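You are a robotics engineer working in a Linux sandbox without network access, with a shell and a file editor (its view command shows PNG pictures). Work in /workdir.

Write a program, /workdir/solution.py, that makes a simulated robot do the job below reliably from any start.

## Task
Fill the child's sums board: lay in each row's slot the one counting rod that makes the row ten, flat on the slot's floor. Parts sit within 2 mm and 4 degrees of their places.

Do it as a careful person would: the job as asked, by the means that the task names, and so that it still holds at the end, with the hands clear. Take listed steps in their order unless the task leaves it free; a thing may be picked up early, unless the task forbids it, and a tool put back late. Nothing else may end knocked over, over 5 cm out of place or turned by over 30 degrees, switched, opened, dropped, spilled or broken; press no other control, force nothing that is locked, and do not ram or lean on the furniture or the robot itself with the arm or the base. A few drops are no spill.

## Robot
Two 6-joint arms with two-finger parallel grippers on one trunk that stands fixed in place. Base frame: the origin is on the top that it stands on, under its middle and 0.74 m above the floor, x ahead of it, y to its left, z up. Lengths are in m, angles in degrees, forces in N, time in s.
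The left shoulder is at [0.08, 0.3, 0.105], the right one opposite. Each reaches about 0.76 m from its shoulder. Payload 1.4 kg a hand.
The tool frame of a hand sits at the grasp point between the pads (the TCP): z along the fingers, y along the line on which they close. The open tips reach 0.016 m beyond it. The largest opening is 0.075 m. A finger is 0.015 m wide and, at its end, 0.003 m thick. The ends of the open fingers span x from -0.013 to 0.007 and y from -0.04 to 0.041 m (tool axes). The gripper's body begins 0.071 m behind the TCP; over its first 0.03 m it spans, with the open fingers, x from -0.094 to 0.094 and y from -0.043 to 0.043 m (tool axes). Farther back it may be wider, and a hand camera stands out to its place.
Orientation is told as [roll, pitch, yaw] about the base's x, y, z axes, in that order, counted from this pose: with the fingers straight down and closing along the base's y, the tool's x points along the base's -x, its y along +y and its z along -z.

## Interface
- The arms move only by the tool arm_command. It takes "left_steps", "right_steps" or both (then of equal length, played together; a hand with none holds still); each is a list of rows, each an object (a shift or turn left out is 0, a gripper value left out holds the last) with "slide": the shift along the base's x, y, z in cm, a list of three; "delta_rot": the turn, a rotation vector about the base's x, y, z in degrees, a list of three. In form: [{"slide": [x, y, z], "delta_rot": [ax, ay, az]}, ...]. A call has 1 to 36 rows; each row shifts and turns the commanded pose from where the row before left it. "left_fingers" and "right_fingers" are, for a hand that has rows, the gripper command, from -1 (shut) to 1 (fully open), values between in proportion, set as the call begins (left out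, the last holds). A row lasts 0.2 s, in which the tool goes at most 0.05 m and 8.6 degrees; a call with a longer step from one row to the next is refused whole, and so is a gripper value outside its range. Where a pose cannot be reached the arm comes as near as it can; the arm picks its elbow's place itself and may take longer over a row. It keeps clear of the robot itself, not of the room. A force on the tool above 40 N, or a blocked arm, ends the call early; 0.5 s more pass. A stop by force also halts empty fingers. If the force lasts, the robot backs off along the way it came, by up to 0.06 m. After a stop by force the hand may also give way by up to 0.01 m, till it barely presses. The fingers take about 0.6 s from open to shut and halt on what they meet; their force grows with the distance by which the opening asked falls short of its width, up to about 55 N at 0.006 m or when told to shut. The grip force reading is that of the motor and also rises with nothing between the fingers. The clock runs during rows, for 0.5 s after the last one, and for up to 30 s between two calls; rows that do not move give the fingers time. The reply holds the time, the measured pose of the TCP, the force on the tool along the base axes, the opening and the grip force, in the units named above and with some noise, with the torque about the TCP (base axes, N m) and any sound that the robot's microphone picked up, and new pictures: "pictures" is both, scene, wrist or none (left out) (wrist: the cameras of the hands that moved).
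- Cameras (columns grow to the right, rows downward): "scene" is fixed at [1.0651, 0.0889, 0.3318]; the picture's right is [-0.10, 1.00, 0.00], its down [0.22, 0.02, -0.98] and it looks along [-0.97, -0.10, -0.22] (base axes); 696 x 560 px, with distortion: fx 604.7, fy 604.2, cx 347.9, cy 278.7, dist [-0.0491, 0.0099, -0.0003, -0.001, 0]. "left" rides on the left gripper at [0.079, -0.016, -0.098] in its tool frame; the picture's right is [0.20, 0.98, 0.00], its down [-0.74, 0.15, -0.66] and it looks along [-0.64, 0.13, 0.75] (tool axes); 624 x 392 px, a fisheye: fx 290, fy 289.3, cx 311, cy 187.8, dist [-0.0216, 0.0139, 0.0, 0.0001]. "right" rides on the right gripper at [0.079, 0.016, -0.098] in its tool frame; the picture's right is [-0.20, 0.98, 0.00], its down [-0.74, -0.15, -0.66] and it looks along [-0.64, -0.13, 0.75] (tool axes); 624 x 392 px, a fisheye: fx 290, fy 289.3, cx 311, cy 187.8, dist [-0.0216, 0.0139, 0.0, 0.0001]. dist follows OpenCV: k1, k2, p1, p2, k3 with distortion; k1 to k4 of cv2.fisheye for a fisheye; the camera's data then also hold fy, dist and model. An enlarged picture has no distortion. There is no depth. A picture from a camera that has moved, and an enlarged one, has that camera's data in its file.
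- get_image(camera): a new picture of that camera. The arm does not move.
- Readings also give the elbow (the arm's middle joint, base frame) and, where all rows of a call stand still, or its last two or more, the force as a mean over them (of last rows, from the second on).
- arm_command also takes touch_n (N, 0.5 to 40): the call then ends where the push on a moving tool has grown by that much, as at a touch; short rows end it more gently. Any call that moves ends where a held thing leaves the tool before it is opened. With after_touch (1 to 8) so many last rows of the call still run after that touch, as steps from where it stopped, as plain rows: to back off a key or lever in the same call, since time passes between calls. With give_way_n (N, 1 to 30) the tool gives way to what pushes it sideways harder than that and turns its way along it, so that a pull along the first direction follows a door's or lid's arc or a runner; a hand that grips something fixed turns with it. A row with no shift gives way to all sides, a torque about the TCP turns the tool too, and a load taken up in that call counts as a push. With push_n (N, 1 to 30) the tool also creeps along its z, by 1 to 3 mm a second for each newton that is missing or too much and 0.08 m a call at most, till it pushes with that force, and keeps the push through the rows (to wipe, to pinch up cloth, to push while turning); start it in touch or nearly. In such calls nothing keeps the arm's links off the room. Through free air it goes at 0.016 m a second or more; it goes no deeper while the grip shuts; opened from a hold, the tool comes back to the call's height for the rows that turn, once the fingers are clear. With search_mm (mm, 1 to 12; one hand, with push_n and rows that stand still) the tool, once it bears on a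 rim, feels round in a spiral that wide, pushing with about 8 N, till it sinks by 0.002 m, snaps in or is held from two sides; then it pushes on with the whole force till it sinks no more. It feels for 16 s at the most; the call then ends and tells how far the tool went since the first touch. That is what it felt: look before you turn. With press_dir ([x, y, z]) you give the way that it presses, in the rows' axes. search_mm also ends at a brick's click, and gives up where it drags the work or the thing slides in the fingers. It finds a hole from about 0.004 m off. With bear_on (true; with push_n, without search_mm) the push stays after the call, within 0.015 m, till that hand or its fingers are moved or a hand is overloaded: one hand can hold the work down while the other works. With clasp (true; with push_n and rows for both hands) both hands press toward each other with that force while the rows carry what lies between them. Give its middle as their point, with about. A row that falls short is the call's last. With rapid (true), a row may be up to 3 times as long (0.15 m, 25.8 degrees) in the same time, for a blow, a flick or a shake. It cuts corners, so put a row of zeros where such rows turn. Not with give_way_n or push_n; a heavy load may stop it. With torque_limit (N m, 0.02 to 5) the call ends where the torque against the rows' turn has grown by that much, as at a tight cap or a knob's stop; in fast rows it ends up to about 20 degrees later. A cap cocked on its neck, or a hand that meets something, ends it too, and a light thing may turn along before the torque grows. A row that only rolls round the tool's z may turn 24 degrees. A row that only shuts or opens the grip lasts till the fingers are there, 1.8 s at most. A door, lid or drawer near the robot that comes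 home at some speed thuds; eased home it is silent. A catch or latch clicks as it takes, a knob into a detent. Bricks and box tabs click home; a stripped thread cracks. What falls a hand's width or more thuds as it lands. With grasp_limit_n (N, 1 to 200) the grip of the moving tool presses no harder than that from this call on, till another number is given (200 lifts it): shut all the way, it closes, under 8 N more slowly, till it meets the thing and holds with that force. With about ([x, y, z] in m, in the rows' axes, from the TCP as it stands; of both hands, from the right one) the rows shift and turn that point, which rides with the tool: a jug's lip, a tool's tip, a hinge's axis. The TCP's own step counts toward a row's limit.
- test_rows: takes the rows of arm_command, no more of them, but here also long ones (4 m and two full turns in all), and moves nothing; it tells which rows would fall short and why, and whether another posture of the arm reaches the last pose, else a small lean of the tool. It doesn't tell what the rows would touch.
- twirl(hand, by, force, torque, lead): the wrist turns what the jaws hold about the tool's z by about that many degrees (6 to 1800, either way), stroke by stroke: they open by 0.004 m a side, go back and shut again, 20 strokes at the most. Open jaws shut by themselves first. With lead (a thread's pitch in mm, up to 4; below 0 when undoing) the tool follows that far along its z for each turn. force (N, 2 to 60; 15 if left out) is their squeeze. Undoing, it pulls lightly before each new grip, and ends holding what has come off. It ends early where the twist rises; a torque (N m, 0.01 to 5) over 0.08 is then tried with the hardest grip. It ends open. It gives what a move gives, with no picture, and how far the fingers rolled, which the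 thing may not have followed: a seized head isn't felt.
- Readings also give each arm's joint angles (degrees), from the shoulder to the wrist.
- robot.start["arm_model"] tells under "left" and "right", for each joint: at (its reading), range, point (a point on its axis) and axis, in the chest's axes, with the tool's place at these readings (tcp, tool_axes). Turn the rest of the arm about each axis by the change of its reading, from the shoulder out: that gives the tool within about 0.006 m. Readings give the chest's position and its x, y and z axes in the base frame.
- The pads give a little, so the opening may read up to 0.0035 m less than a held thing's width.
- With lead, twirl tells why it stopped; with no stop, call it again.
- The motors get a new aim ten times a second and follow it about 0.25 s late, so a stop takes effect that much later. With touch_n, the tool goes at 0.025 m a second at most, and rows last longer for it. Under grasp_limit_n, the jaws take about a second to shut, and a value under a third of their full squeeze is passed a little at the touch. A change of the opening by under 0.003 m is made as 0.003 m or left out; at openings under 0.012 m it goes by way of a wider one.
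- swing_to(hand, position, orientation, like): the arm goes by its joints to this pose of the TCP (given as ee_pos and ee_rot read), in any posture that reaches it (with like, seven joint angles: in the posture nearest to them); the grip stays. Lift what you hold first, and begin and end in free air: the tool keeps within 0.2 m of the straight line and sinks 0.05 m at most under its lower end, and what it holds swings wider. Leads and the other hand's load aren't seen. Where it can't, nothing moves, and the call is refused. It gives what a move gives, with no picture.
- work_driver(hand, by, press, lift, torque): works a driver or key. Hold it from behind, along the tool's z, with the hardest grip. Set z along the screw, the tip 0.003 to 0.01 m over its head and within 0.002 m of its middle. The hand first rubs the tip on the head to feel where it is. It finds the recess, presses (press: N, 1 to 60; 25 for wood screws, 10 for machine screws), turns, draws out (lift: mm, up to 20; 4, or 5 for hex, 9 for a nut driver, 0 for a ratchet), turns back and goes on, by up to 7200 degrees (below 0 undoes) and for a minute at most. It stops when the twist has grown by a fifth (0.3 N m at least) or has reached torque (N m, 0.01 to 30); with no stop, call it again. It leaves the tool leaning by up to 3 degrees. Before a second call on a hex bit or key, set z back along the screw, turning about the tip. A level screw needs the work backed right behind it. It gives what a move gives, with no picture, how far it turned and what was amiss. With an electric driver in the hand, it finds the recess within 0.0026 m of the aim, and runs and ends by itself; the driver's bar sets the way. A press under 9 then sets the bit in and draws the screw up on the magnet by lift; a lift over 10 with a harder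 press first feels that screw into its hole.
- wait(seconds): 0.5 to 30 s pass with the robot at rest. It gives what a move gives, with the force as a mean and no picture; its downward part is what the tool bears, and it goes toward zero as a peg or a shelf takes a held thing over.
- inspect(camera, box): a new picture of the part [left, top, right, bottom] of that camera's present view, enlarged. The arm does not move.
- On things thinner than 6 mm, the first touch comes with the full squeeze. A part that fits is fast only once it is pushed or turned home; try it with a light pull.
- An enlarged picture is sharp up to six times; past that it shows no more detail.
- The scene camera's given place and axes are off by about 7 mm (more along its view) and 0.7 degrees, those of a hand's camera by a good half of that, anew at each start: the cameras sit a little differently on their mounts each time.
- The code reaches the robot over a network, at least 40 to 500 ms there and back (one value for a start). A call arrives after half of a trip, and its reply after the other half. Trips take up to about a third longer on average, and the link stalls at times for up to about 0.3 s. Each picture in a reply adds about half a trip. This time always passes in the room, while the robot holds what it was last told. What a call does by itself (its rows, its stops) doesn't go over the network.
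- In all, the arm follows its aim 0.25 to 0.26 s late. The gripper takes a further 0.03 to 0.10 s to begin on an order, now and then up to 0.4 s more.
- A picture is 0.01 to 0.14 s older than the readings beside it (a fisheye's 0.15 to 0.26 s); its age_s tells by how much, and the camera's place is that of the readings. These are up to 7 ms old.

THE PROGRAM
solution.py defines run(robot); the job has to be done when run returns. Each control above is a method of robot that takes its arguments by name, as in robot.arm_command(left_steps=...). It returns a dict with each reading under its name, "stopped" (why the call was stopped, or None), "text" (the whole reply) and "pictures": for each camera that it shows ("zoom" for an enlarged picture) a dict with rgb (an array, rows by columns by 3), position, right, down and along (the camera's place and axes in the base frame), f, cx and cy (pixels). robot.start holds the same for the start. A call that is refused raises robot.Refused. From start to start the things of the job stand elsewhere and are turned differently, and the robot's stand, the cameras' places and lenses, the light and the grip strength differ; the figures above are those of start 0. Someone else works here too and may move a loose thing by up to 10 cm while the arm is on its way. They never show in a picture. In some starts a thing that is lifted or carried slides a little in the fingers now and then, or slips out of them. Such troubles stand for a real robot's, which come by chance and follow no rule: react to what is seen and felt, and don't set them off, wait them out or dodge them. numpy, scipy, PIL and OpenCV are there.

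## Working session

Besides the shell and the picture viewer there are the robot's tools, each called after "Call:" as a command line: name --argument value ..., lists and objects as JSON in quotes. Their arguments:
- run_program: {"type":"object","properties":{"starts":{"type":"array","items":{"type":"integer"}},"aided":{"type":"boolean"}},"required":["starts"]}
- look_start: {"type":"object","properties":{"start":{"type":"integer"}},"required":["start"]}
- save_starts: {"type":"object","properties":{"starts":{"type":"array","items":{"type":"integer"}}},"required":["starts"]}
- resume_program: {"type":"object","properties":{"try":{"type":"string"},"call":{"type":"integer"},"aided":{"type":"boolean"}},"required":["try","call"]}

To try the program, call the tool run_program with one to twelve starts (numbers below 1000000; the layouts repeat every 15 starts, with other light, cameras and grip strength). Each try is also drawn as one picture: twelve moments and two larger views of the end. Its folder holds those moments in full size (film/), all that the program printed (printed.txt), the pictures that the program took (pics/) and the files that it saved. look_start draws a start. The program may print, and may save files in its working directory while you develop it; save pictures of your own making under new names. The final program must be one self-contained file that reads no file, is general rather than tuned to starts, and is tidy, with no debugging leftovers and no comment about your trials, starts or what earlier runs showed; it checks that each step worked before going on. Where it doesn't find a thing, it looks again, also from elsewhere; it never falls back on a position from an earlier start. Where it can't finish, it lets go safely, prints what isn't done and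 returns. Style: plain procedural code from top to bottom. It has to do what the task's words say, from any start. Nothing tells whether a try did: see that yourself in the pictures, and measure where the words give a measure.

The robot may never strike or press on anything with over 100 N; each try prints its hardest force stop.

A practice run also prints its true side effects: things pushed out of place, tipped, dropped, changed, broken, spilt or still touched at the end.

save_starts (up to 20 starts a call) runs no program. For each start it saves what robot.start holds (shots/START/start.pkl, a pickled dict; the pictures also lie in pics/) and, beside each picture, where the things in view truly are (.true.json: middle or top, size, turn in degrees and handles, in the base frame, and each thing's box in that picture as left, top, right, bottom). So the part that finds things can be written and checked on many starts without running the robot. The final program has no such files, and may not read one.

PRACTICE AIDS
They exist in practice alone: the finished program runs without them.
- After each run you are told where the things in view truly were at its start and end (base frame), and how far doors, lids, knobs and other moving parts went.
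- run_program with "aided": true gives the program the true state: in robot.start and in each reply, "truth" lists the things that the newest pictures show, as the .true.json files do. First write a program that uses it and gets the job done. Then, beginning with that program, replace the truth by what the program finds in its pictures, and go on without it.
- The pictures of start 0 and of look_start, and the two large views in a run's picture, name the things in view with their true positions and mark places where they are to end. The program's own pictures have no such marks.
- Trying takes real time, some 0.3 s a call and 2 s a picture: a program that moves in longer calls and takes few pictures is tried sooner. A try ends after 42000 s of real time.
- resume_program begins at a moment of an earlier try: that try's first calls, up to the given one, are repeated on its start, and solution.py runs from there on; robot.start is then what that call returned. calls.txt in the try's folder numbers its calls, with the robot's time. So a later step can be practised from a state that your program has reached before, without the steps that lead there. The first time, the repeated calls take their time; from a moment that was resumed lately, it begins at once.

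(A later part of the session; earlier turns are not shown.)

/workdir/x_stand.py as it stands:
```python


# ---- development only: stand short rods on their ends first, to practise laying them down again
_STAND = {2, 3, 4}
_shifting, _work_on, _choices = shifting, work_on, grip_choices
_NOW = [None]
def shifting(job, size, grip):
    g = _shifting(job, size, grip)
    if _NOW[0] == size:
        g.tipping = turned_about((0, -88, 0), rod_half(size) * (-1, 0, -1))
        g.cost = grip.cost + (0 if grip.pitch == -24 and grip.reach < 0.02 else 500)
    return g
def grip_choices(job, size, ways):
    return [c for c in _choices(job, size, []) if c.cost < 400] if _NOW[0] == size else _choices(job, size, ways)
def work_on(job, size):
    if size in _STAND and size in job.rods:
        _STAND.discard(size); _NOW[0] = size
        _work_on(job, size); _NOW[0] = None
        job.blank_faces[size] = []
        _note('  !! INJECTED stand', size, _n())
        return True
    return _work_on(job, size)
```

Call:
run_program --starts '[66,67,68,69,70,71,72,73,74,75,76,77]'

```text
start 66: the program ran to its end; ended at 594 s after 216 calls; force stops 0; side effects: none; picture: runs/023_start66/film.png
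truly, at the start (base frame, m): sums board middle [0.239, 0.019, 0.008], turned 90.0 degrees; red counting rod middle [0.151, -0.135, 0.009], turned 79.0 degrees; orange counting rod middle [0.323, 0.231, 0.009], turned 102.0 degrees; yellow counting rod middle [0.028, 0.148, 0.009], turned 111.0 degrees; green counting rod middle [0.376, -0.221, 0.009], turned 52.0 degrees; teal counting rod middle [0.183, -0.206, 0.009], turned 82.0 degrees; blue counting rod middle [0.266, 0.242, 0.009], turned 82.0 degrees; purple counting rod middle [0.219, -0.26, 0.009], turned 84.0 degrees; pink counting rod middle [0.372, 0.233, 0.009], turned 77.0 degrees; brown counting rod middle [0.213, 0.292, 0.009], turned 79.0 degrees; white counting rod middle [0.293, -0.259, 0.009], turned 85.0 degrees
truly, at the end (base frame, m): sums board middle [0.239, 0.02, 0.008], turned 90.0 degrees; red counting rod middle [0.104, 0.095, 0.018], turned 90.0 degrees; orange counting rod middle [0.135, 0.086, 0.018], turned 90.0 degrees; yellow counting rod middle [0.164, 0.077, 0.018], turned 90.0 degrees; green counting rod middle [0.194, 0.067, 0.018], turned 90.0 degrees; teal counting rod middle [0.225, 0.058, 0.018], turned 90.0 degrees; blue counting rod middle [0.254, 0.05, 0.018], turned 89.0 degrees; purple counting rod middle [0.284, 0.04, 0.018], turned 90.0 degrees; pink counting rod middle [0.315, 0.031, 0.018], turned 90.0 degrees; brown counting rod middle [0.344, 0.022, 0.018], turned 90.0 degrees; white counting rod middle [0.374, 0.013, 0.018], turned 90.0 degrees
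All ten rods were seen lying in their slots.

start 67: the program ran to its end; ended at 542 s after 166 calls; force stops 0; side effects: none; picture: runs/023_start67/film.png
truly, at the start (base frame, m): sums board middle [0.248, 0.008, 0.008], turned 86.0 degrees; red counting rod middle [0.149, -0.178, 0.009], turned 73.0 degrees; orange counting rod middle [0.328, 0.193, 0.009], turned 63.0 degrees; yellow counting rod middle [0.151, 0.201, 0.009], turned 71.0 degrees; green counting rod middle [0.407, -0.229, 0.009], turned 60.0 degrees; teal counting rod middle [0.045, -0.137, 0.009], turned 88.0 degrees; blue counting rod middle [0.269, 0.223, 0.009], turned 102.0 degrees; purple counting rod middle [0.197, -0.224, 0.009], turned 97.0 degrees; pink counting rod middle [0.392, 0.255, 0.009], turned 74.0 degrees; brown counting rod middle [0.22, 0.302, 0.009], turned 84.0 degrees; white counting rod middle [0.299, -0.242, 0.009], turned 75.0 degrees
truly, at the end (base frame, m): sums board middle [0.247, 0.013, 0.008], turned 84.0 degrees; red counting rod middle [0.121, 0.102, 0.018], turned 85.0 degrees; orange counting rod middle [0.15, 0.09, 0.018], turned 84.0 degrees; yellow counting rod middle [0.179, 0.078, 0.018], turned 84.0 degrees; green counting rod middle [0.207, 0.065, 0.018], turned 84.0 degrees; teal counting rod middle [0.236, 0.054, 0.018], turned 84.0 degrees; blue counting rod middle [0.266, 0.042, 0.018], turned 84.0 degrees; purple counting rod middle [0.295, 0.029, 0.018], turned 84.0 degrees; pink counting rod middle [0.323, 0.018, 0.018], turned 84.0 degrees; brown counting rod middle [0.353, 0.006, 0.018], turned 84.0 degrees; white counting rod middle [0.381, -0.007, 0.018], turned 84.0 degrees
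All ten rods were seen lying in their slots.

start 68: the program ran to its end; ended at 532 s after 175 calls; force stops 0; side effects: none; picture: runs/023_start68/film.png
truly, at the start (base frame, m): sums board middle [0.326, 0.219, 0.008], turned 50.0 degrees; red counting rod middle [0.32, 0.019, 0.009], turned 36.0 degrees; orange counting rod middle [0.509, 0.333, 0.009], turned 41.0 degrees; yellow counting rod middle [0.34, 0.475, 0.009], turned 15.0 degrees; green counting rod middle [0.144, -0.023, 0.009], turned 59.0 degrees; teal counting rod middle [0.063, 0.115, 0.009], turned 66.0 degrees; blue counting rod middle [0.476, 0.356, 0.009], turned 52.0 degrees; purple counting rod middle [0.122, 0.07, 0.009], turned 47.0 degrees; pink counting rod middle [0.591, 0.317, 0.009], turned 68.0 degrees; brown counting rod middle [0.442, 0.459, 0.009], turned 48.0 degrees; white counting rod middle [0.174, -0.054, 0.009], turned 50.0 degrees
truly, at the end (base frame, m): sums board middle [0.321, 0.219, 0.008], turned 50.0 degrees; red counting rod middle [0.265, 0.363, 0.018], turned 50.0 degrees; orange counting rod middle [0.282, 0.336, 0.018], turned 50.0 degrees; yellow counting rod middle [0.3, 0.31, 0.018], turned 50.0 degrees; green counting rod middle [0.317, 0.285, 0.018], turned 50.0 degrees; teal counting rod middle [0.335, 0.259, 0.018], turned 50.0 degrees; blue counting rod middle [0.352, 0.232, 0.018], turned 51.0 degrees; purple counting rod middle [0.37, 0.206, 0.018], turned 50.0 degrees; pink counting rod middle [0.387, 0.18, 0.018], turned 51.0 degrees; brown counting rod middle [0.404, 0.154, 0.018], turned 50.0 degrees; white counting rod middle [0.422, 0.128, 0.018], turned 50.0 degrees
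All ten rods were seen lying in their slots.

start 69: the program ran to its end; ended at 840 s after 277 calls; force stops 0; side effects: none; picture: runs/023_start69/film.png
truly, at the start (base frame, m): sums board middle [0.303, 0.212, 0.008], turned 78.0 degrees; red counting rod middle [0.126, 0.08, 0.009], turned 57.0 degrees; orange counting rod middle [0.487, 0.349, 0.009], turned 56.0 degrees; yellow counting rod middle [0.131, 0.438, 0.009], turned 42.0 degrees; green counting rod middle [0.365, -0.059, 0.009], turned 105.0 degrees; teal counting rod middle [0.012, 0.139, 0.009], turned 50.0 degrees; blue counting rod middle [0.313, 0.435, 0.009], turned 72.0 degrees; purple counting rod middle [0.157, -0.037, 0.009], turned 90.0 degrees; pink counting rod middle [0.457, 0.434, 0.009], turned 85.0 degrees; brown counting rod middle [0.274, 0.498, 0.009], turned 76.0 degrees; white counting rod middle [0.269, -0.09, 0.009], turned 76.0 degrees; clamp leaflet middle [0.123, 0.43, -0.247], turned 75.0 degrees
truly, at the end (base frame, m): sums board middle [0.294, 0.214, 0.008], turned 79.0 degrees; red counting rod middle [0.177, 0.313, 0.018], turned 79.0 degrees; orange counting rod middle [0.204, 0.299, 0.018], turned 79.0 degrees; yellow counting rod middle [0.232, 0.284, 0.018], turned 79.0 degrees; green counting rod middle [0.26, 0.27, 0.018], turned 79.0 degrees; teal counting rod middle [0.287, 0.255, 0.018], turned 78.0 degrees; blue counting rod middle [0.315, 0.24, 0.018], turned 79.0 degrees; purple counting rod middle [0.343, 0.225, 0.018], turned 79.0 degrees; pink counting rod middle [0.371, 0.211, 0.018], turned 79.0 degrees; brown counting rod middle [0.398, 0.197, 0.018], turned -101.0 degrees; white counting rod middle [0.426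, 0.182, 0.018], turned 79.0 degrees
All ten rods were seen lying in their slots.

start 70: the program ran to its end; ended at 619 s after 166 calls; force stops 0; side effects: none; picture: runs/023_start70/film.png
truly, at the start (base frame, m): sums board middle [0.247, -0.017, 0.008], turned 90.0 degrees; red counting rod middle [0.322, -0.2, 0.009], turned 102.0 degrees; orange counting rod middle [0.285, 0.168, 0.009], turned 87.0 degrees; yellow counting rod middle [0.024, 0.148, 0.009], turned 107.0 degrees; green counting rod middle [0.375, -0.198, 0.009], turned 98.0 degrees; teal counting rod middle [0.227, -0.316, 0.009], turned 85.0 degrees; blue counting rod middle [0.242, 0.207, 0.009], turned 88.0 degrees; purple counting rod middle [0.14, -0.236, 0.009], turned 88.0 degrees; pink counting rod middle [0.372, 0.234, 0.009], turned 110.0 degrees; brown counting rod middle [0.164, 0.221, 0.009], turned 77.0 degrees; white counting rod middle [0.302, -0.328, 0.009], turned 89.0 degrees
truly, at the end (base frame, m): sums board middle [0.247, -0.024, 0.008], turned 92.0 degrees; red counting rod middle [0.109, 0.046, 0.018], turned 92.0 degrees; orange counting rod middle [0.14, 0.039, 0.018], turned 92.0 degrees; yellow counting rod middle [0.17, 0.031, 0.018], turned 92.0 degrees; green counting rod middle [0.2, 0.022, 0.018], turned 92.0 degrees; teal counting rod middle [0.23, 0.014, 0.018], turned 91.0 degrees; blue counting rod middle [0.261, 0.007, 0.018], turned 92.0 degrees; purple counting rod middle [0.291, -0.002, 0.018], turned 92.0 degrees; pink counting rod middle [0.321, -0.01, 0.018], turned 92.0 degrees; brown counting rod middle [0.352, -0.018, 0.018], turned 92.0 degrees; white counting rod middle [0.382, -0.026, 0.018], turned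 92.0 degrees
All ten rods were seen lying in their slots.

start 71: the program ran to its end; ended at 566 s after 167 calls; force stops 0; side effects: none; picture: runs/023_start71/film.png
truly, at the start (base frame, m): sums board middle [0.276, 0.011, 0.008], turned 89.0 degrees; red counting rod middle [0.236, -0.157, 0.009], turned 108.0 degrees; orange counting rod middle [0.34, 0.221, 0.009], turned 63.0 degrees; yellow counting rod middle [0.046, 0.149, 0.009], turned 50.0 degrees; green counting rod middle [0.385, -0.183, 0.009], turned 65.0 degrees; teal counting rod middle [0.112, -0.192, 0.009], turned 94.0 degrees; blue counting rod middle [0.282, 0.242, 0.009], turned 88.0 degrees; purple counting rod middle [0.225, -0.267, 0.009], turned 99.0 degrees; pink counting rod middle [0.393, 0.229, 0.009], turned 91.0 degrees; brown counting rod middle [0.227, 0.256, 0.009], turned 77.0 degrees; white counting rod middle [0.298, -0.264, 0.009], turned 87.0 degrees
truly, at the end (base frame, m): sums board middle [0.275, 0.012, 0.008], turned 89.0 degrees; red counting rod middle [0.142, 0.09, 0.018], turned 89.0 degrees; orange counting rod middle [0.171, 0.081, 0.018], turned 89.0 degrees; yellow counting rod middle [0.201, 0.071, 0.018], turned 88.0 degrees; green counting rod middle [0.231, 0.061, 0.018], turned 89.0 degrees; teal counting rod middle [0.261, 0.051, 0.018], turned 89.0 degrees; blue counting rod middle [0.291, 0.042, 0.018], turned 89.0 degrees; purple counting rod middle [0.321, 0.032, 0.018], turned 89.0 degrees; pink counting rod middle [0.351, 0.023, 0.018], turned 89.0 degrees; brown counting rod middle [0.381, 0.013, 0.018], turned 89.0 degrees; white counting rod middle [0.41, 0.003, 0.018], turned 89.0 degrees
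All ten rods were seen lying in their slots.

start 72: the program ran to its end; ended at 517 s after 157 calls; force stops 0; side effects: none; picture: runs/023_start72/film.png
truly, at the start (base frame, m): sums board middle [0.233, -0.006, 0.008], turned 83.0 degrees; red counting rod middle [0.298, -0.23, 0.009], turned 59.0 degrees; orange counting rod middle [0.337, 0.163, 0.009], turned 70.0 degrees; yellow counting rod middle [0.122, 0.187, 0.009], turned 48.0 degrees; green counting rod middle [0.386, -0.231, 0.009], turned 89.0 degrees; teal counting rod middle [-0.003, -0.139, 0.009], turned 120.0 degrees; blue counting rod middle [0.298, 0.235, 0.009], turned 95.0 degrees; purple counting rod middle [0.167, -0.239, 0.009], turned 81.0 degrees; pink counting rod middle [0.418, 0.21, 0.009], turned 84.0 degrees; brown counting rod middle [0.229, 0.222, 0.009], turned 71.0 degrees; white counting rod middle [0.214, -0.325, 0.009], turned 74.0 degrees
truly, at the end (base frame, m): sums board middle [0.233, -0.004, 0.008], turned 82.0 degrees; red counting rod middle [0.11, 0.09, 0.018], turned 82.0 degrees; orange counting rod middle [0.138, 0.077, 0.018], turned 82.0 degrees; yellow counting rod middle [0.167, 0.063, 0.018], turned 82.0 degrees; green counting rod middle [0.195, 0.05, 0.018], turned 82.0 degrees; teal counting rod middle [0.223, 0.038, 0.018], turned 82.0 degrees; blue counting rod middle [0.252, 0.024, 0.018], turned 81.0 degrees; purple counting rod middle [0.281, 0.011, 0.018], turned 82.0 degrees; pink counting rod middle [0.309, -0.002, 0.018], turned 82.0 degrees; brown counting rod middle [0.338, -0.015, 0.018], turned 82.0 degrees; white counting rod middle [0.366, -0.029, 0.018], turned 82.0 degrees
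All ten rods were seen lying in their slots.

start 73: the program ran to its end; ended at 497 s after 161 calls; force stops 0; side effects: none; picture: runs/023_start73/film.png
truly, at the start (base frame, m): sums board middle [0.302, 0.295, 0.008], turned 89.0 degrees; red counting rod middle [0.26, 0.108, 0.009], turned 78.0 degrees; orange counting rod middle [0.391, 0.485, 0.009], turned 57.0 degrees; yellow counting rod middle [0.093, 0.456, 0.009], turned 81.0 degrees; green counting rod middle [0.362, 0.052, 0.009], turned 58.0 degrees; teal counting rod middle [0.056, 0.123, 0.009], turned 106.0 degrees; blue counting rod middle [0.335, 0.561, 0.009], turned 82.0 degrees; purple counting rod middle [0.205, 0.06, 0.009], turned 76.0 degrees; pink counting rod middle [0.461, 0.547, 0.009], turned 76.0 degrees; brown counting rod middle [0.255, 0.557, 0.009], turned 88.0 degrees; white counting rod middle [0.294, 0.008, 0.009], turned 90.0 degrees; clamp leaflet middle [0.103, 0.509, -0.247], turned 82.0 degrees
truly, at the end (base frame, m): sums board middle [0.298, 0.296, 0.008], turned 89.0 degrees; red counting rod middle [0.164, 0.372, 0.018], turned 89.0 degrees; orange counting rod middle [0.194, 0.363, 0.018], turned 89.0 degrees; yellow counting rod middle [0.224, 0.353, 0.018], turned 89.0 degrees; green counting rod middle [0.253, 0.344, 0.018], turned 89.0 degrees; teal counting rod middle [0.284, 0.335, 0.018], turned 89.0 degrees; blue counting rod middle [0.314, 0.326, 0.018], turned 89.0 degrees; purple counting rod middle [0.343, 0.317, 0.018], turned 89.0 degrees; pink counting rod middle [0.374, 0.307, 0.018], turned 89.0 degrees; brown counting rod middle [0.403, 0.297, 0.018], turned 89.0 degrees; white counting rod middle [0.433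, 0.288, 0.018], turned 89.0 degrees
All ten rods were seen lying in their slots.

start 74: the program ran to its end; ended at 569 s after 181 calls; force stops 0; side effects: none; picture: runs/023_start74/film.png
truly, at the start (base frame, m): sums board middle [0.247, -0.073, 0.008], turned 82.0 degrees; red counting rod middle [0.259, -0.233, 0.009], turned 96.0 degrees; orange counting rod middle [0.357, 0.145, 0.009], turned 102.0 degrees; yellow counting rod middle [0.175, 0.164, 0.009], turned 62.0 degrees; green counting rod middle [0.324, -0.313, 0.009], turned 95.0 degrees; teal counting rod middle [-0.005, -0.124, 0.009], turned 49.0 degrees; blue counting rod middle [0.295, 0.16, 0.009], turned 93.0 degrees; purple counting rod middle [0.129, -0.328, 0.009], turned 78.0 degrees; pink counting rod middle [0.434, 0.16, 0.009], turned 83.0 degrees; brown counting rod middle [0.233, 0.165, 0.009], turned 73.0 degrees; white counting rod middle [0.227, -0.378, 0.009], turned 94.0 degrees
truly, at the end (base frame, m): sums board middle [0.247, -0.073, 0.008], turned 82.0 degrees; red counting rod middle [0.123, 0.019, 0.018], turned 82.0 degrees; orange counting rod middle [0.152, 0.006, 0.018], turned 82.0 degrees; yellow counting rod middle [0.18, -0.007, 0.018], turned 82.0 degrees; green counting rod middle [0.209, -0.02, 0.018], turned 82.0 degrees; teal counting rod middle [0.238, -0.033, 0.018], turned 83.0 degrees; blue counting rod middle [0.267, -0.045, 0.018], turned 82.0 degrees; purple counting rod middle [0.295, -0.059, 0.018], turned 83.0 degrees; pink counting rod middle [0.324, -0.071, 0.018], turned 82.0 degrees; brown counting rod middle [0.352, -0.085, 0.018], turned 83.0 degrees; white counting rod middle [0.381, -0.097, 0.018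], turned 83.0 degrees
All ten rods were seen lying in their slots.

start 75: the program ran to its end; ended at 565 s after 162 calls; force stops 0; side effects: none; picture: runs/023_start75/film.png
truly, at the start (base frame, m): sums board middle [0.262, 0.022, 0.008], turned 88.0 degrees; red counting rod middle [0.322, -0.133, 0.009], turned 102.0 degrees; orange counting rod middle [0.35, 0.211, 0.009], turned 86.0 degrees; yellow counting rod middle [0.048, 0.139, 0.009], turned 58.0 degrees; green counting rod middle [0.387, -0.234, 0.009], turned 115.0 degrees; teal counting rod middle [0.132, -0.178, 0.009], turned 102.0 degrees; blue counting rod middle [0.272, 0.218, 0.009], turned 85.0 degrees; purple counting rod middle [0.196, -0.192, 0.009], turned 84.0 degrees; pink counting rod middle [0.428, 0.248, 0.009], turned 97.0 degrees; brown counting rod middle [0.215, 0.304, 0.009], turned 98.0 degrees; white counting rod middle [0.311, -0.251, 0.009], turned 97.0 degrees
truly, at the end (base frame, m): sums board middle [0.262, 0.023, 0.008], turned 88.0 degrees; red counting rod middle [0.129, 0.103, 0.018], turned 88.0 degrees; orange counting rod middle [0.159, 0.094, 0.018], turned 88.0 degrees; yellow counting rod middle [0.189, 0.083, 0.018], turned 87.0 degrees; green counting rod middle [0.219, 0.073, 0.018], turned 88.0 degrees; teal counting rod middle [0.249, 0.063, 0.018], turned 88.0 degrees; blue counting rod middle [0.278, 0.053, 0.018], turned 87.0 degrees; purple counting rod middle [0.308, 0.042, 0.018], turned 88.0 degrees; pink counting rod middle [0.337, 0.033, 0.018], turned 87.0 degrees; brown counting rod middle [0.366, 0.022, 0.018], turned 88.0 degrees; white counting rod middle [0.397, 0.011, 0.018], turned 88.0 degrees
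All ten rods were seen lying in their slots.

start 76: the program ran to its end; ended at 592 s after 186 calls; force stops 0; side effects: none; picture: runs/023_start76/film.png
truly, at the start (base frame, m): sums board middle [0.31, 0.26, 0.008], turned 58.0 degrees; red counting rod middle [0.147, 0.122, 0.009], turned 40.0 degrees; orange counting rod middle [0.485, 0.428, 0.009], turned 35.0 degrees; yellow counting rod middle [0.332, 0.494, 0.009], turned 33.0 degrees; green counting rod middle [0.252, -0.031, 0.009], turned 52.0 degrees; teal counting rod middle [0.058, 0.104, 0.009], turned 16.0 degrees; blue counting rod middle [0.456, 0.467, 0.009], turned 45.0 degrees; purple counting rod middle [0.146, 0.031, 0.009], turned 62.0 degrees; pink counting rod middle [0.547, 0.368, 0.009], turned 60.0 degrees; brown counting rod middle [0.411, 0.5, 0.009], turned 62.0 degrees; white counting rod middle [0.192, -0.019, 0.009], turned 44.0 degrees; clamp leaflet middle [0.246, 0.522, -0.247], turned 54.0 degrees
truly, at the end (base frame, m): sums board middle [0.3, 0.254, 0.008], turned 60.0 degrees; red counting rod middle [0.221, 0.387, 0.018], turned 59.0 degrees; orange counting rod middle [0.243, 0.365, 0.018], turned 59.0 degrees; yellow counting rod middle [0.264, 0.341, 0.018], turned 59.0 degrees; green counting rod middle [0.285, 0.318, 0.018], turned 60.0 degrees; teal counting rod middle [0.306, 0.296, 0.018], turned 59.0 degrees; blue counting rod middle [0.328, 0.273, 0.018], turned 59.0 degrees; purple counting rod middle [0.35, 0.25, 0.018], turned 60.0 degrees; pink counting rod middle [0.37, 0.227, 0.018], turned 59.0 degrees; brown counting rod middle [0.392, 0.204, 0.018], turned 60.0 degrees; white counting rod middle [0.414, 0.181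, 0.018], turned 59.0 degrees
All ten rods were seen lying in their slots.

start 77: the program ran to its end; ended at 441 s after 152 calls; force stops 0; side effects: none; picture: runs/023_start77/film.png
truly, at the start (base frame, m): sums board middle [0.329, 0.238, 0.008], turned 53.0 degrees; red counting rod middle [0.196, 0.098, 0.009], turned 42.0 degrees; orange counting rod middle [0.47, 0.353, 0.009], turned 50.0 degrees; yellow counting rod middle [0.25, 0.477, 0.009], turned 64.0 degrees; green counting rod middle [0.307, -0.048, 0.009], turned 62.0 degrees; teal counting rod middle [0.056, 0.11, 0.009], turned 18.0 degrees; blue counting rod middle [0.461, 0.415, 0.009], turned 58.0 degrees; purple counting rod middle [0.112, 0.058, 0.009], turned 48.0 degrees; pink counting rod middle [0.556, 0.359, 0.009], turned 83.0 degrees; brown counting rod middle [0.407, 0.485, 0.009], turned 50.0 degrees; white counting rod middle [0.227, -0.019, 0.009], turned 52.0 degrees; clamp leaflet middle [0.242, 0.505, -0.247], turned 55.0 degrees
truly, at the end (base frame, m): sums board middle [0.325, 0.237, 0.008], turned 54.0 degrees; red counting rod middle [0.26, 0.377, 0.018], turned 53.0 degrees; orange counting rod middle [0.279, 0.352, 0.018], turned 54.0 degrees; yellow counting rod middle [0.298, 0.327, 0.018], turned 54.0 degrees; green counting rod middle [0.317, 0.302, 0.018], turned 54.0 degrees; teal counting rod middle [0.335, 0.277, 0.018], turned 54.0 degrees; blue counting rod middle [0.354, 0.252, 0.018], turned 54.0 degrees; purple counting rod middle [0.374, 0.227, 0.018], turned 54.0 degrees; pink counting rod middle [0.392, 0.202, 0.018], turned 53.0 degrees; brown counting rod middle [0.411, 0.177, 0.018], turned 54.0 degrees;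 white counting rod middle [0.43, 0.153, 0.018], turned 54.0 degrees
All ten rods were seen lying in their slots.
```

```bash
cd /workdir && cmp solution.py solution_clean_023.py && echo same; wc -l solution.py; echo; tail -30 v/fz2.txt; grep -c CRASH v/fz2.txt; pgrep -af t_fuzz; ls runs | tail -15; ls runs/023_start69
```

```text
same
1825 solution.py

200 45 replayed 0 calls 1760 wild 0.1 time 0 
0
022_start63
022_start64
022_start65
023_start66
023_start67
023_start68
023_start69
023_start70
023_start71
023_start72
023_start73
023_start74
023_start75
023_start76
023_start77
calls.txt
film
film.png
pics
printed.txt
solution.py
```

```bash
cd /workdir && for d in runs/023_start*; do echo "== $d $(wc -l < $d/calls.txt)"; cat $d/printed.txt | head -10; grep -i -n -E "left the tool|leaves|thud|slip|slid|drop|fell" $d/calls.txt | grep -v '"slide"' | cut -c1-260 | head; done; head -c 2500 runs/023_start69/calls.txt
```

```text
== runs/023_start66 216
All ten rods were seen lying in their slots.
== runs/023_start67 166
All ten rods were seen lying in their slots.
== runs/023_start68 175
All ten rods were seen lying in their slots.
== runs/023_start69 277
All ten rods were seen lying in their slots.
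== runs/023_start70 166
All ten rods were seen lying in their slots.
== runs/023_start71 167
All ten rods were seen lying in their slots.
== runs/023_start72 157
All ten rods were seen lying in their slots.
== runs/023_start73 161
All ten rods were seen lying in their slots.
== runs/023_start74 181
All ten rods were seen lying in their slots.
== runs/023_start75 162
All ten rods were seen lying in their slots.
== runs/023_start76 186
All ten rods were seen lying in their slots.
== runs/023_start77 152
All ten rods were seen lying in their slots.
1 4.3 s arm_command
2 7.9 s arm_command
3 11.6 s arm_command
4 15.3 s arm_command
5 21.5 s arm_command
6 24.8 s arm_command
7 28.5 s arm_command
8 32.7 s arm_command
9 42.2 s arm_command
10 45.7 s arm_command
11 54.5 s arm_command
12 60.1 s arm_command
13 64.2 s arm_command
14 64.4 s test_rows
15 72.3 s arm_command
16 74.2 s arm_command
17 76.5 s arm_command
18 79.1 s arm_command
19 80.8 s arm_command
20 82.3 s arm_command
21 84.0 s arm_command
22 86.0 s arm_command
23 90.2 s arm_command
24 93.3 s arm_command
25 95.3 s arm_command
26 103.8 s arm_command
27 106.4 s arm_command
28 107.9 s arm_command
29 109.4 s arm_command
30 111.1 s arm_command
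31 112.2 s test_rows
32 120.1 s arm_command
33 123.4 s arm_command
34 124.8 s test_rows
35 126.3 s arm_command
36 128.8 s arm_command
37 131.2 s arm_command
38 132.7 s arm_command
39 134.8 s arm_command
40 137.1 s arm_command
41 138.1 s swing_to
42 139.1 s swing_to
43 140.3 s arm_command
44 141.8 s arm_command
45 143.5 s arm_command
46 144.8 s test_rows
47 147.1 s arm_command
48 149.6 s arm_command
49 152.3 s arm_command
50 153.7 s arm_command
51 155.8 s arm_command
52 159.5 s arm_command
53 162.5 s arm_command
54 164.6 s arm_command
55 173.1 s arm_command
56 175.6 s arm_command
57 177.0 s arm_command
58 178.5 s arm_command
59 180.2 s arm_command
60 182.4 s test_rows
61 190.3 s arm_command
62 193.2 s arm_command
63 195.5 s arm_command
64 198.1 s arm_command
65 199.5 s arm_command
66 201.6 s arm_command
67 206.1 s arm_command
68 209.4 s arm_command
69 211.3 s arm_command
70 219.8 s arm_command
71 221.9 s arm_command
72 223.3 s arm_command
73 225.0 s arm_command
74 226.7 s arm_command
75 233.0 s arm_command
76 235.8 s arm_command
77 240.1 s arm_command
78 246.1 s arm_command
79 246.3 s test_rows
80 253.4 s arm_command
81 257.1 s arm_command
82 259.6 s arm_command
83 261.2 s arm_command
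84 263.5 s arm_command
85 265.6 s arm_command
86 268.8 s arm_command
87 277.3 s arm_command
88 279.4 s arm_command
89 280.9 s arm_command
90 282.4 s arm_command
91 284.1 s arm_command
92 285.5 s test_rows
93 288.4 s arm_command
94 290.8 s arm_command
95 293.4 s arm_command
96 294.8 s arm_command
97 297.1 s arm_command
98 300.1 s arm_command
99 303.3 s arm_command
100 305.4 s arm_command
101 307.3 s arm_command
102 315.8 s arm_command
103 317.7 s arm_command
104 319.2 s arm_command
105 320.7 s arm_command
106 322.4 s arm_command
107 324.8 s test_rows
108 325.0 s test_rows
109 325.2 s test_rows
110 325.4 s test_rows
111 325.6 s test_rows
1
```

View /workdir/runs/023_start69/film.png

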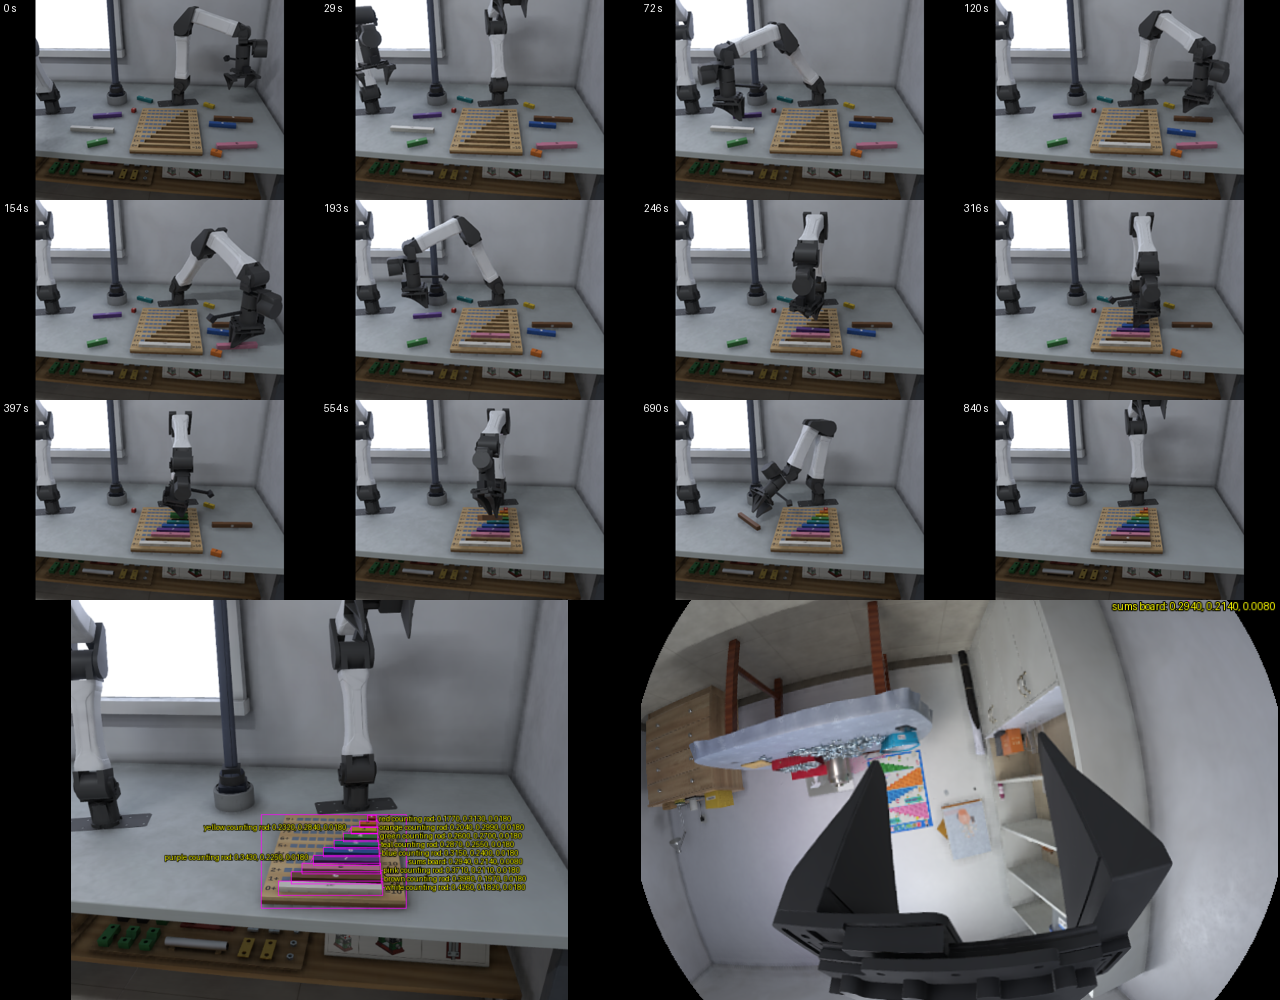

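View /workdir/runs/023_start66/film.png

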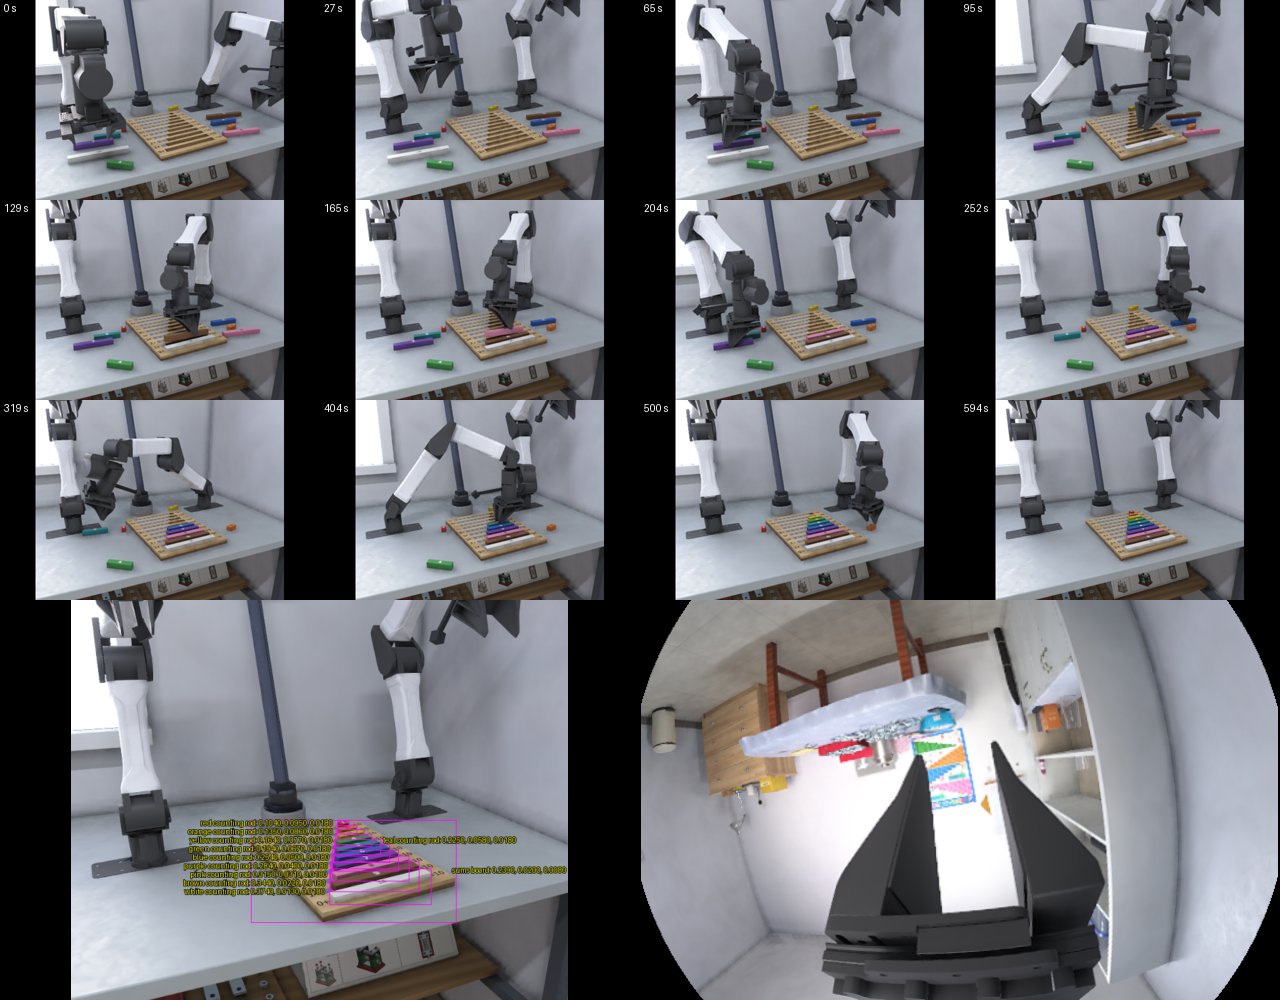

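```bash
cd /workdir && cat build.sh; ls src; ls runs/023_start69/pics | wc -l; grep -v -E "^[0-9]+ [0-9.]+ s (arm_command|test_rows|swing_to|get_image|inspect|wait)$" runs/023_start*/calls.txt | head -30
```

```text
#!/bin/bash
cd /workdir; cat src/*.py > solution.py
[ "$1" = final ] || cat x_debug.py >> solution.py
[ "$1" = drop ] && cat x_drop.py >> solution.py
[ "$1" = stand ] && cat x_stand.py >> solution.py
python -c "import ast;ast.parse(open('solution.py').read())"
a_head.py
b_arm.py
c1_view.py
c2_board.py
c3_rods.py
d1_room.py
d2_plan.py
e_find.py
f_job.py
304
```

```bash
cd /workdir && cat wp.py | head -40; ls runs/023_start69/pics | grep png | tr '\n' ' '; echo; cat runs/023_start69/pics/$(ls runs/023_start69/pics | grep json | sed -n 100p); echo; sed -n '160,277p' runs/023_start69/calls.txt | awk '{printf "%s:%s:%s ", $1,$2,substr($4,1,5)}'
```

```text
from lib import *
L=log_of(sys.argv[1])
ims=[]
for n in sys.argv[2].split(','):
    for k,p in L[int(n)][2]['pictures'].items():
        if k=='scene': continue
        im=cv2.imdecode(p['rgb'],1).copy();cv2.putText(im,'#'+n+k[0],(5,20),0,.6,(255,255,0),2);ims.append(im)
sheet(ims,int(sys.argv[3]) if len(sys.argv)>3 else 3,scale=float(sys.argv[4]) if len(sys.argv)>4 else 1)
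000_left.png 000_right.png 000_scene.png 002_left.png 004_left.png 005_left.png 009_right.png 010_right.png 012_right.png 015_left.png 016_left.png 018_left.png 024_left.png 025_left.png 026_left.png 028_left.png 029_left.png 031_left.png 033_left.png 034_left.png 036_left.png 043_left.png 047_left.png 049_left.png 050_left.png 052_left.png 054_left.png 055_left.png 061_left.png 064_left.png 065_left.png 066_left.png 069_left.png 070_left.png 071_left.png 073_left.png 079_left.png 083_left.png 085_left.png 086_left.png 088_left.png 089_left.png 091_left.png 092_left.png 098_left.png 099_left.png 101_left.png 102_left.png 106_left.png 107_left.png 108_left.png 111_left.png 112_left.png 113_left.png 119_left.png 121_left.png 122_left.png 123_left.png 126_left.png 127_left.png 128_left.png 129_left.png 130_left.png 136_left.png 145_left.png 146_left.png 147_left.png 149_left.png 150_left.png 151_left.png 157_left.png 159_left.png 161_left.png 162_left.png 163_left.png 164_left.png 166_left.png 167_left.png 168_left.png 174_left.png 178_left.png 179_left.png 180_left.png 182_left.png 183_left.png 184_left.png 190_left.png 192_left.png 193_left.png 194_left.png 196_left.png 197_left.png 199_left.png 204_left.png 206_left.png 207_left.png 209_left.png 211_left.png 212_left.png 213_left.png 219_left.png 221_left.png 222_left.png 223_left.png 224_left.png 226_left.png 230_left.png 234_left.png 237_left.png 239_left.png 240_left.png 241_left.png 243_left.png 245_left.png 249_left.png 252_left.png 253_left.png 254_left.png 256_left.png 257_left.png 261_left.png 263_left.png 265_left.png 266_left.png 268_left.png 270_left.png 274_left.png 278_left.png 279_left.png 280_left.png 281_left.png 283_left.png 285_left.png 290_left.png 293_left.png 294_left.png 295_left.png 296_left.png 298_left.png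 301_left.png 305_left.png 307_left.png 308_left.png 309_left.png 311_left.png 312_left.png 313_left.png 314_left.png 315_left.png 321_left.png 322_left.png 323_left.png 
{"position": [0.2209, 0.2487, 0.1542], "right": [-0.9252, -0.0498, 0.3763], "down": [0.1627, 0.8437, 0.5115], "along": [-0.3429, 0.5345, -0.7725], "f": 290.0, "cx": 311.0, "cy": 187.8, "fy": 289.3, "dist": [-0.0216, 0.0139, 0.0, 0.0001], "model": "fisheye", "age_s": 0.224}
160:467.7:arm_c 161:472.0:arm_c 162:474.9:arm_c 163:483.4:arm_c 164:486.6:arm_c 165:488.1:arm_c 166:489.6:arm_c 167:491.3:arm_c 168:492.6:test_ 169:495.9:arm_c 170:498.2:arm_c 171:500.6:arm_c 172:502.2:arm_c 173:504.5:arm_c 174:508.3:arm_c 175:511.2:arm_c 176:519.6:arm_c 177:524.3:arm_c 178:525.8:arm_c 179:527.3:arm_c 180:529.1:arm_c 181:531.6:test_ 182:534.3:arm_c 183:536.6:arm_c 184:539.5:arm_c 185:541.1:arm_c 186:542.7:arm_c 187:544.8:arm_c 188:554.0:arm_c 189:561.8:arm_c 190:562.7:arm_c 191:566.2:arm_c 192:567.5:arm_c 193:569.0:arm_c 194:570.9:arm_c 195:574.5:test_ 196:582.5:arm_c 197:588.0:arm_c 198:590.2:arm_c 199:593.0:arm_c 200:594.7:arm_c 201:596.3:arm_c 202:598.5:arm_c 203:607.5:arm_c 204:608.9:arm_c 205:612.4:arm_c 206:613.7:arm_c 207:615.2:arm_c 208:616.9:arm_c 209:619.0:test_ 210:623.7:arm_c 211:625.9:arm_c 212:628.3:arm_c 213:629.8:arm_c 214:631.9:arm_c 215:637.6:arm_c 216:641.1:arm_c 217:642.4:arm_c 218:643.9:arm_c 219:645.5:arm_c 220:648.2:test_ 221:652.9:arm_c 222:655.0:arm_c 223:657.4:arm_c 224:658.7:arm_c 225:660.8:arm_c 226:670.0:arm_c 227:677.8:arm_c 228:681.3:arm_c 229:682.6:arm_c 230:684.1:arm_c 231:686.0:arm_c 232:690.0:test_ 233:698.0:arm_c 234:703.3:arm_c 235:705.5:arm_c 236:707.9:arm_c 237:709.5:arm_c 238:711.1:arm_c 239:713.4:arm_c 240:722.5:arm_c 241:728.2:arm_c 242:731.7:arm_c 243:733.1:arm_c 244:734.6:arm_c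 245:736.5:arm_c 246:740.4:test_ 247:748.4:arm_c 248:753.9:arm_c 249:756.1:arm_c 250:758.7:arm_c 251:760.3:arm_c 252:761.9:arm_c 253:764.2:arm_c 254:773.1:arm_c 255:774.6:arm_c 256:778.1:arm_c 257:779.4:arm_c 258:780.8:arm_c 259:782.5:arm_c 260:784.0:test_ 261:788.7:arm_c 262:790.7:arm_c 263:793.1:arm_c 264:794.5:arm_c 265:796.6:arm_c 266:801.3:arm_c 267:804.1:arm_c 268:806.1:arm_c 269:808.1:arm_c 270:816.5:arm_c 271:819.2:arm_c 272:820.6:arm_c 273:822.1:arm_c 274:823.8:arm_c 275:831.7:arm_c 276:835.3:arm_c 277:839.9:arm_c 
```

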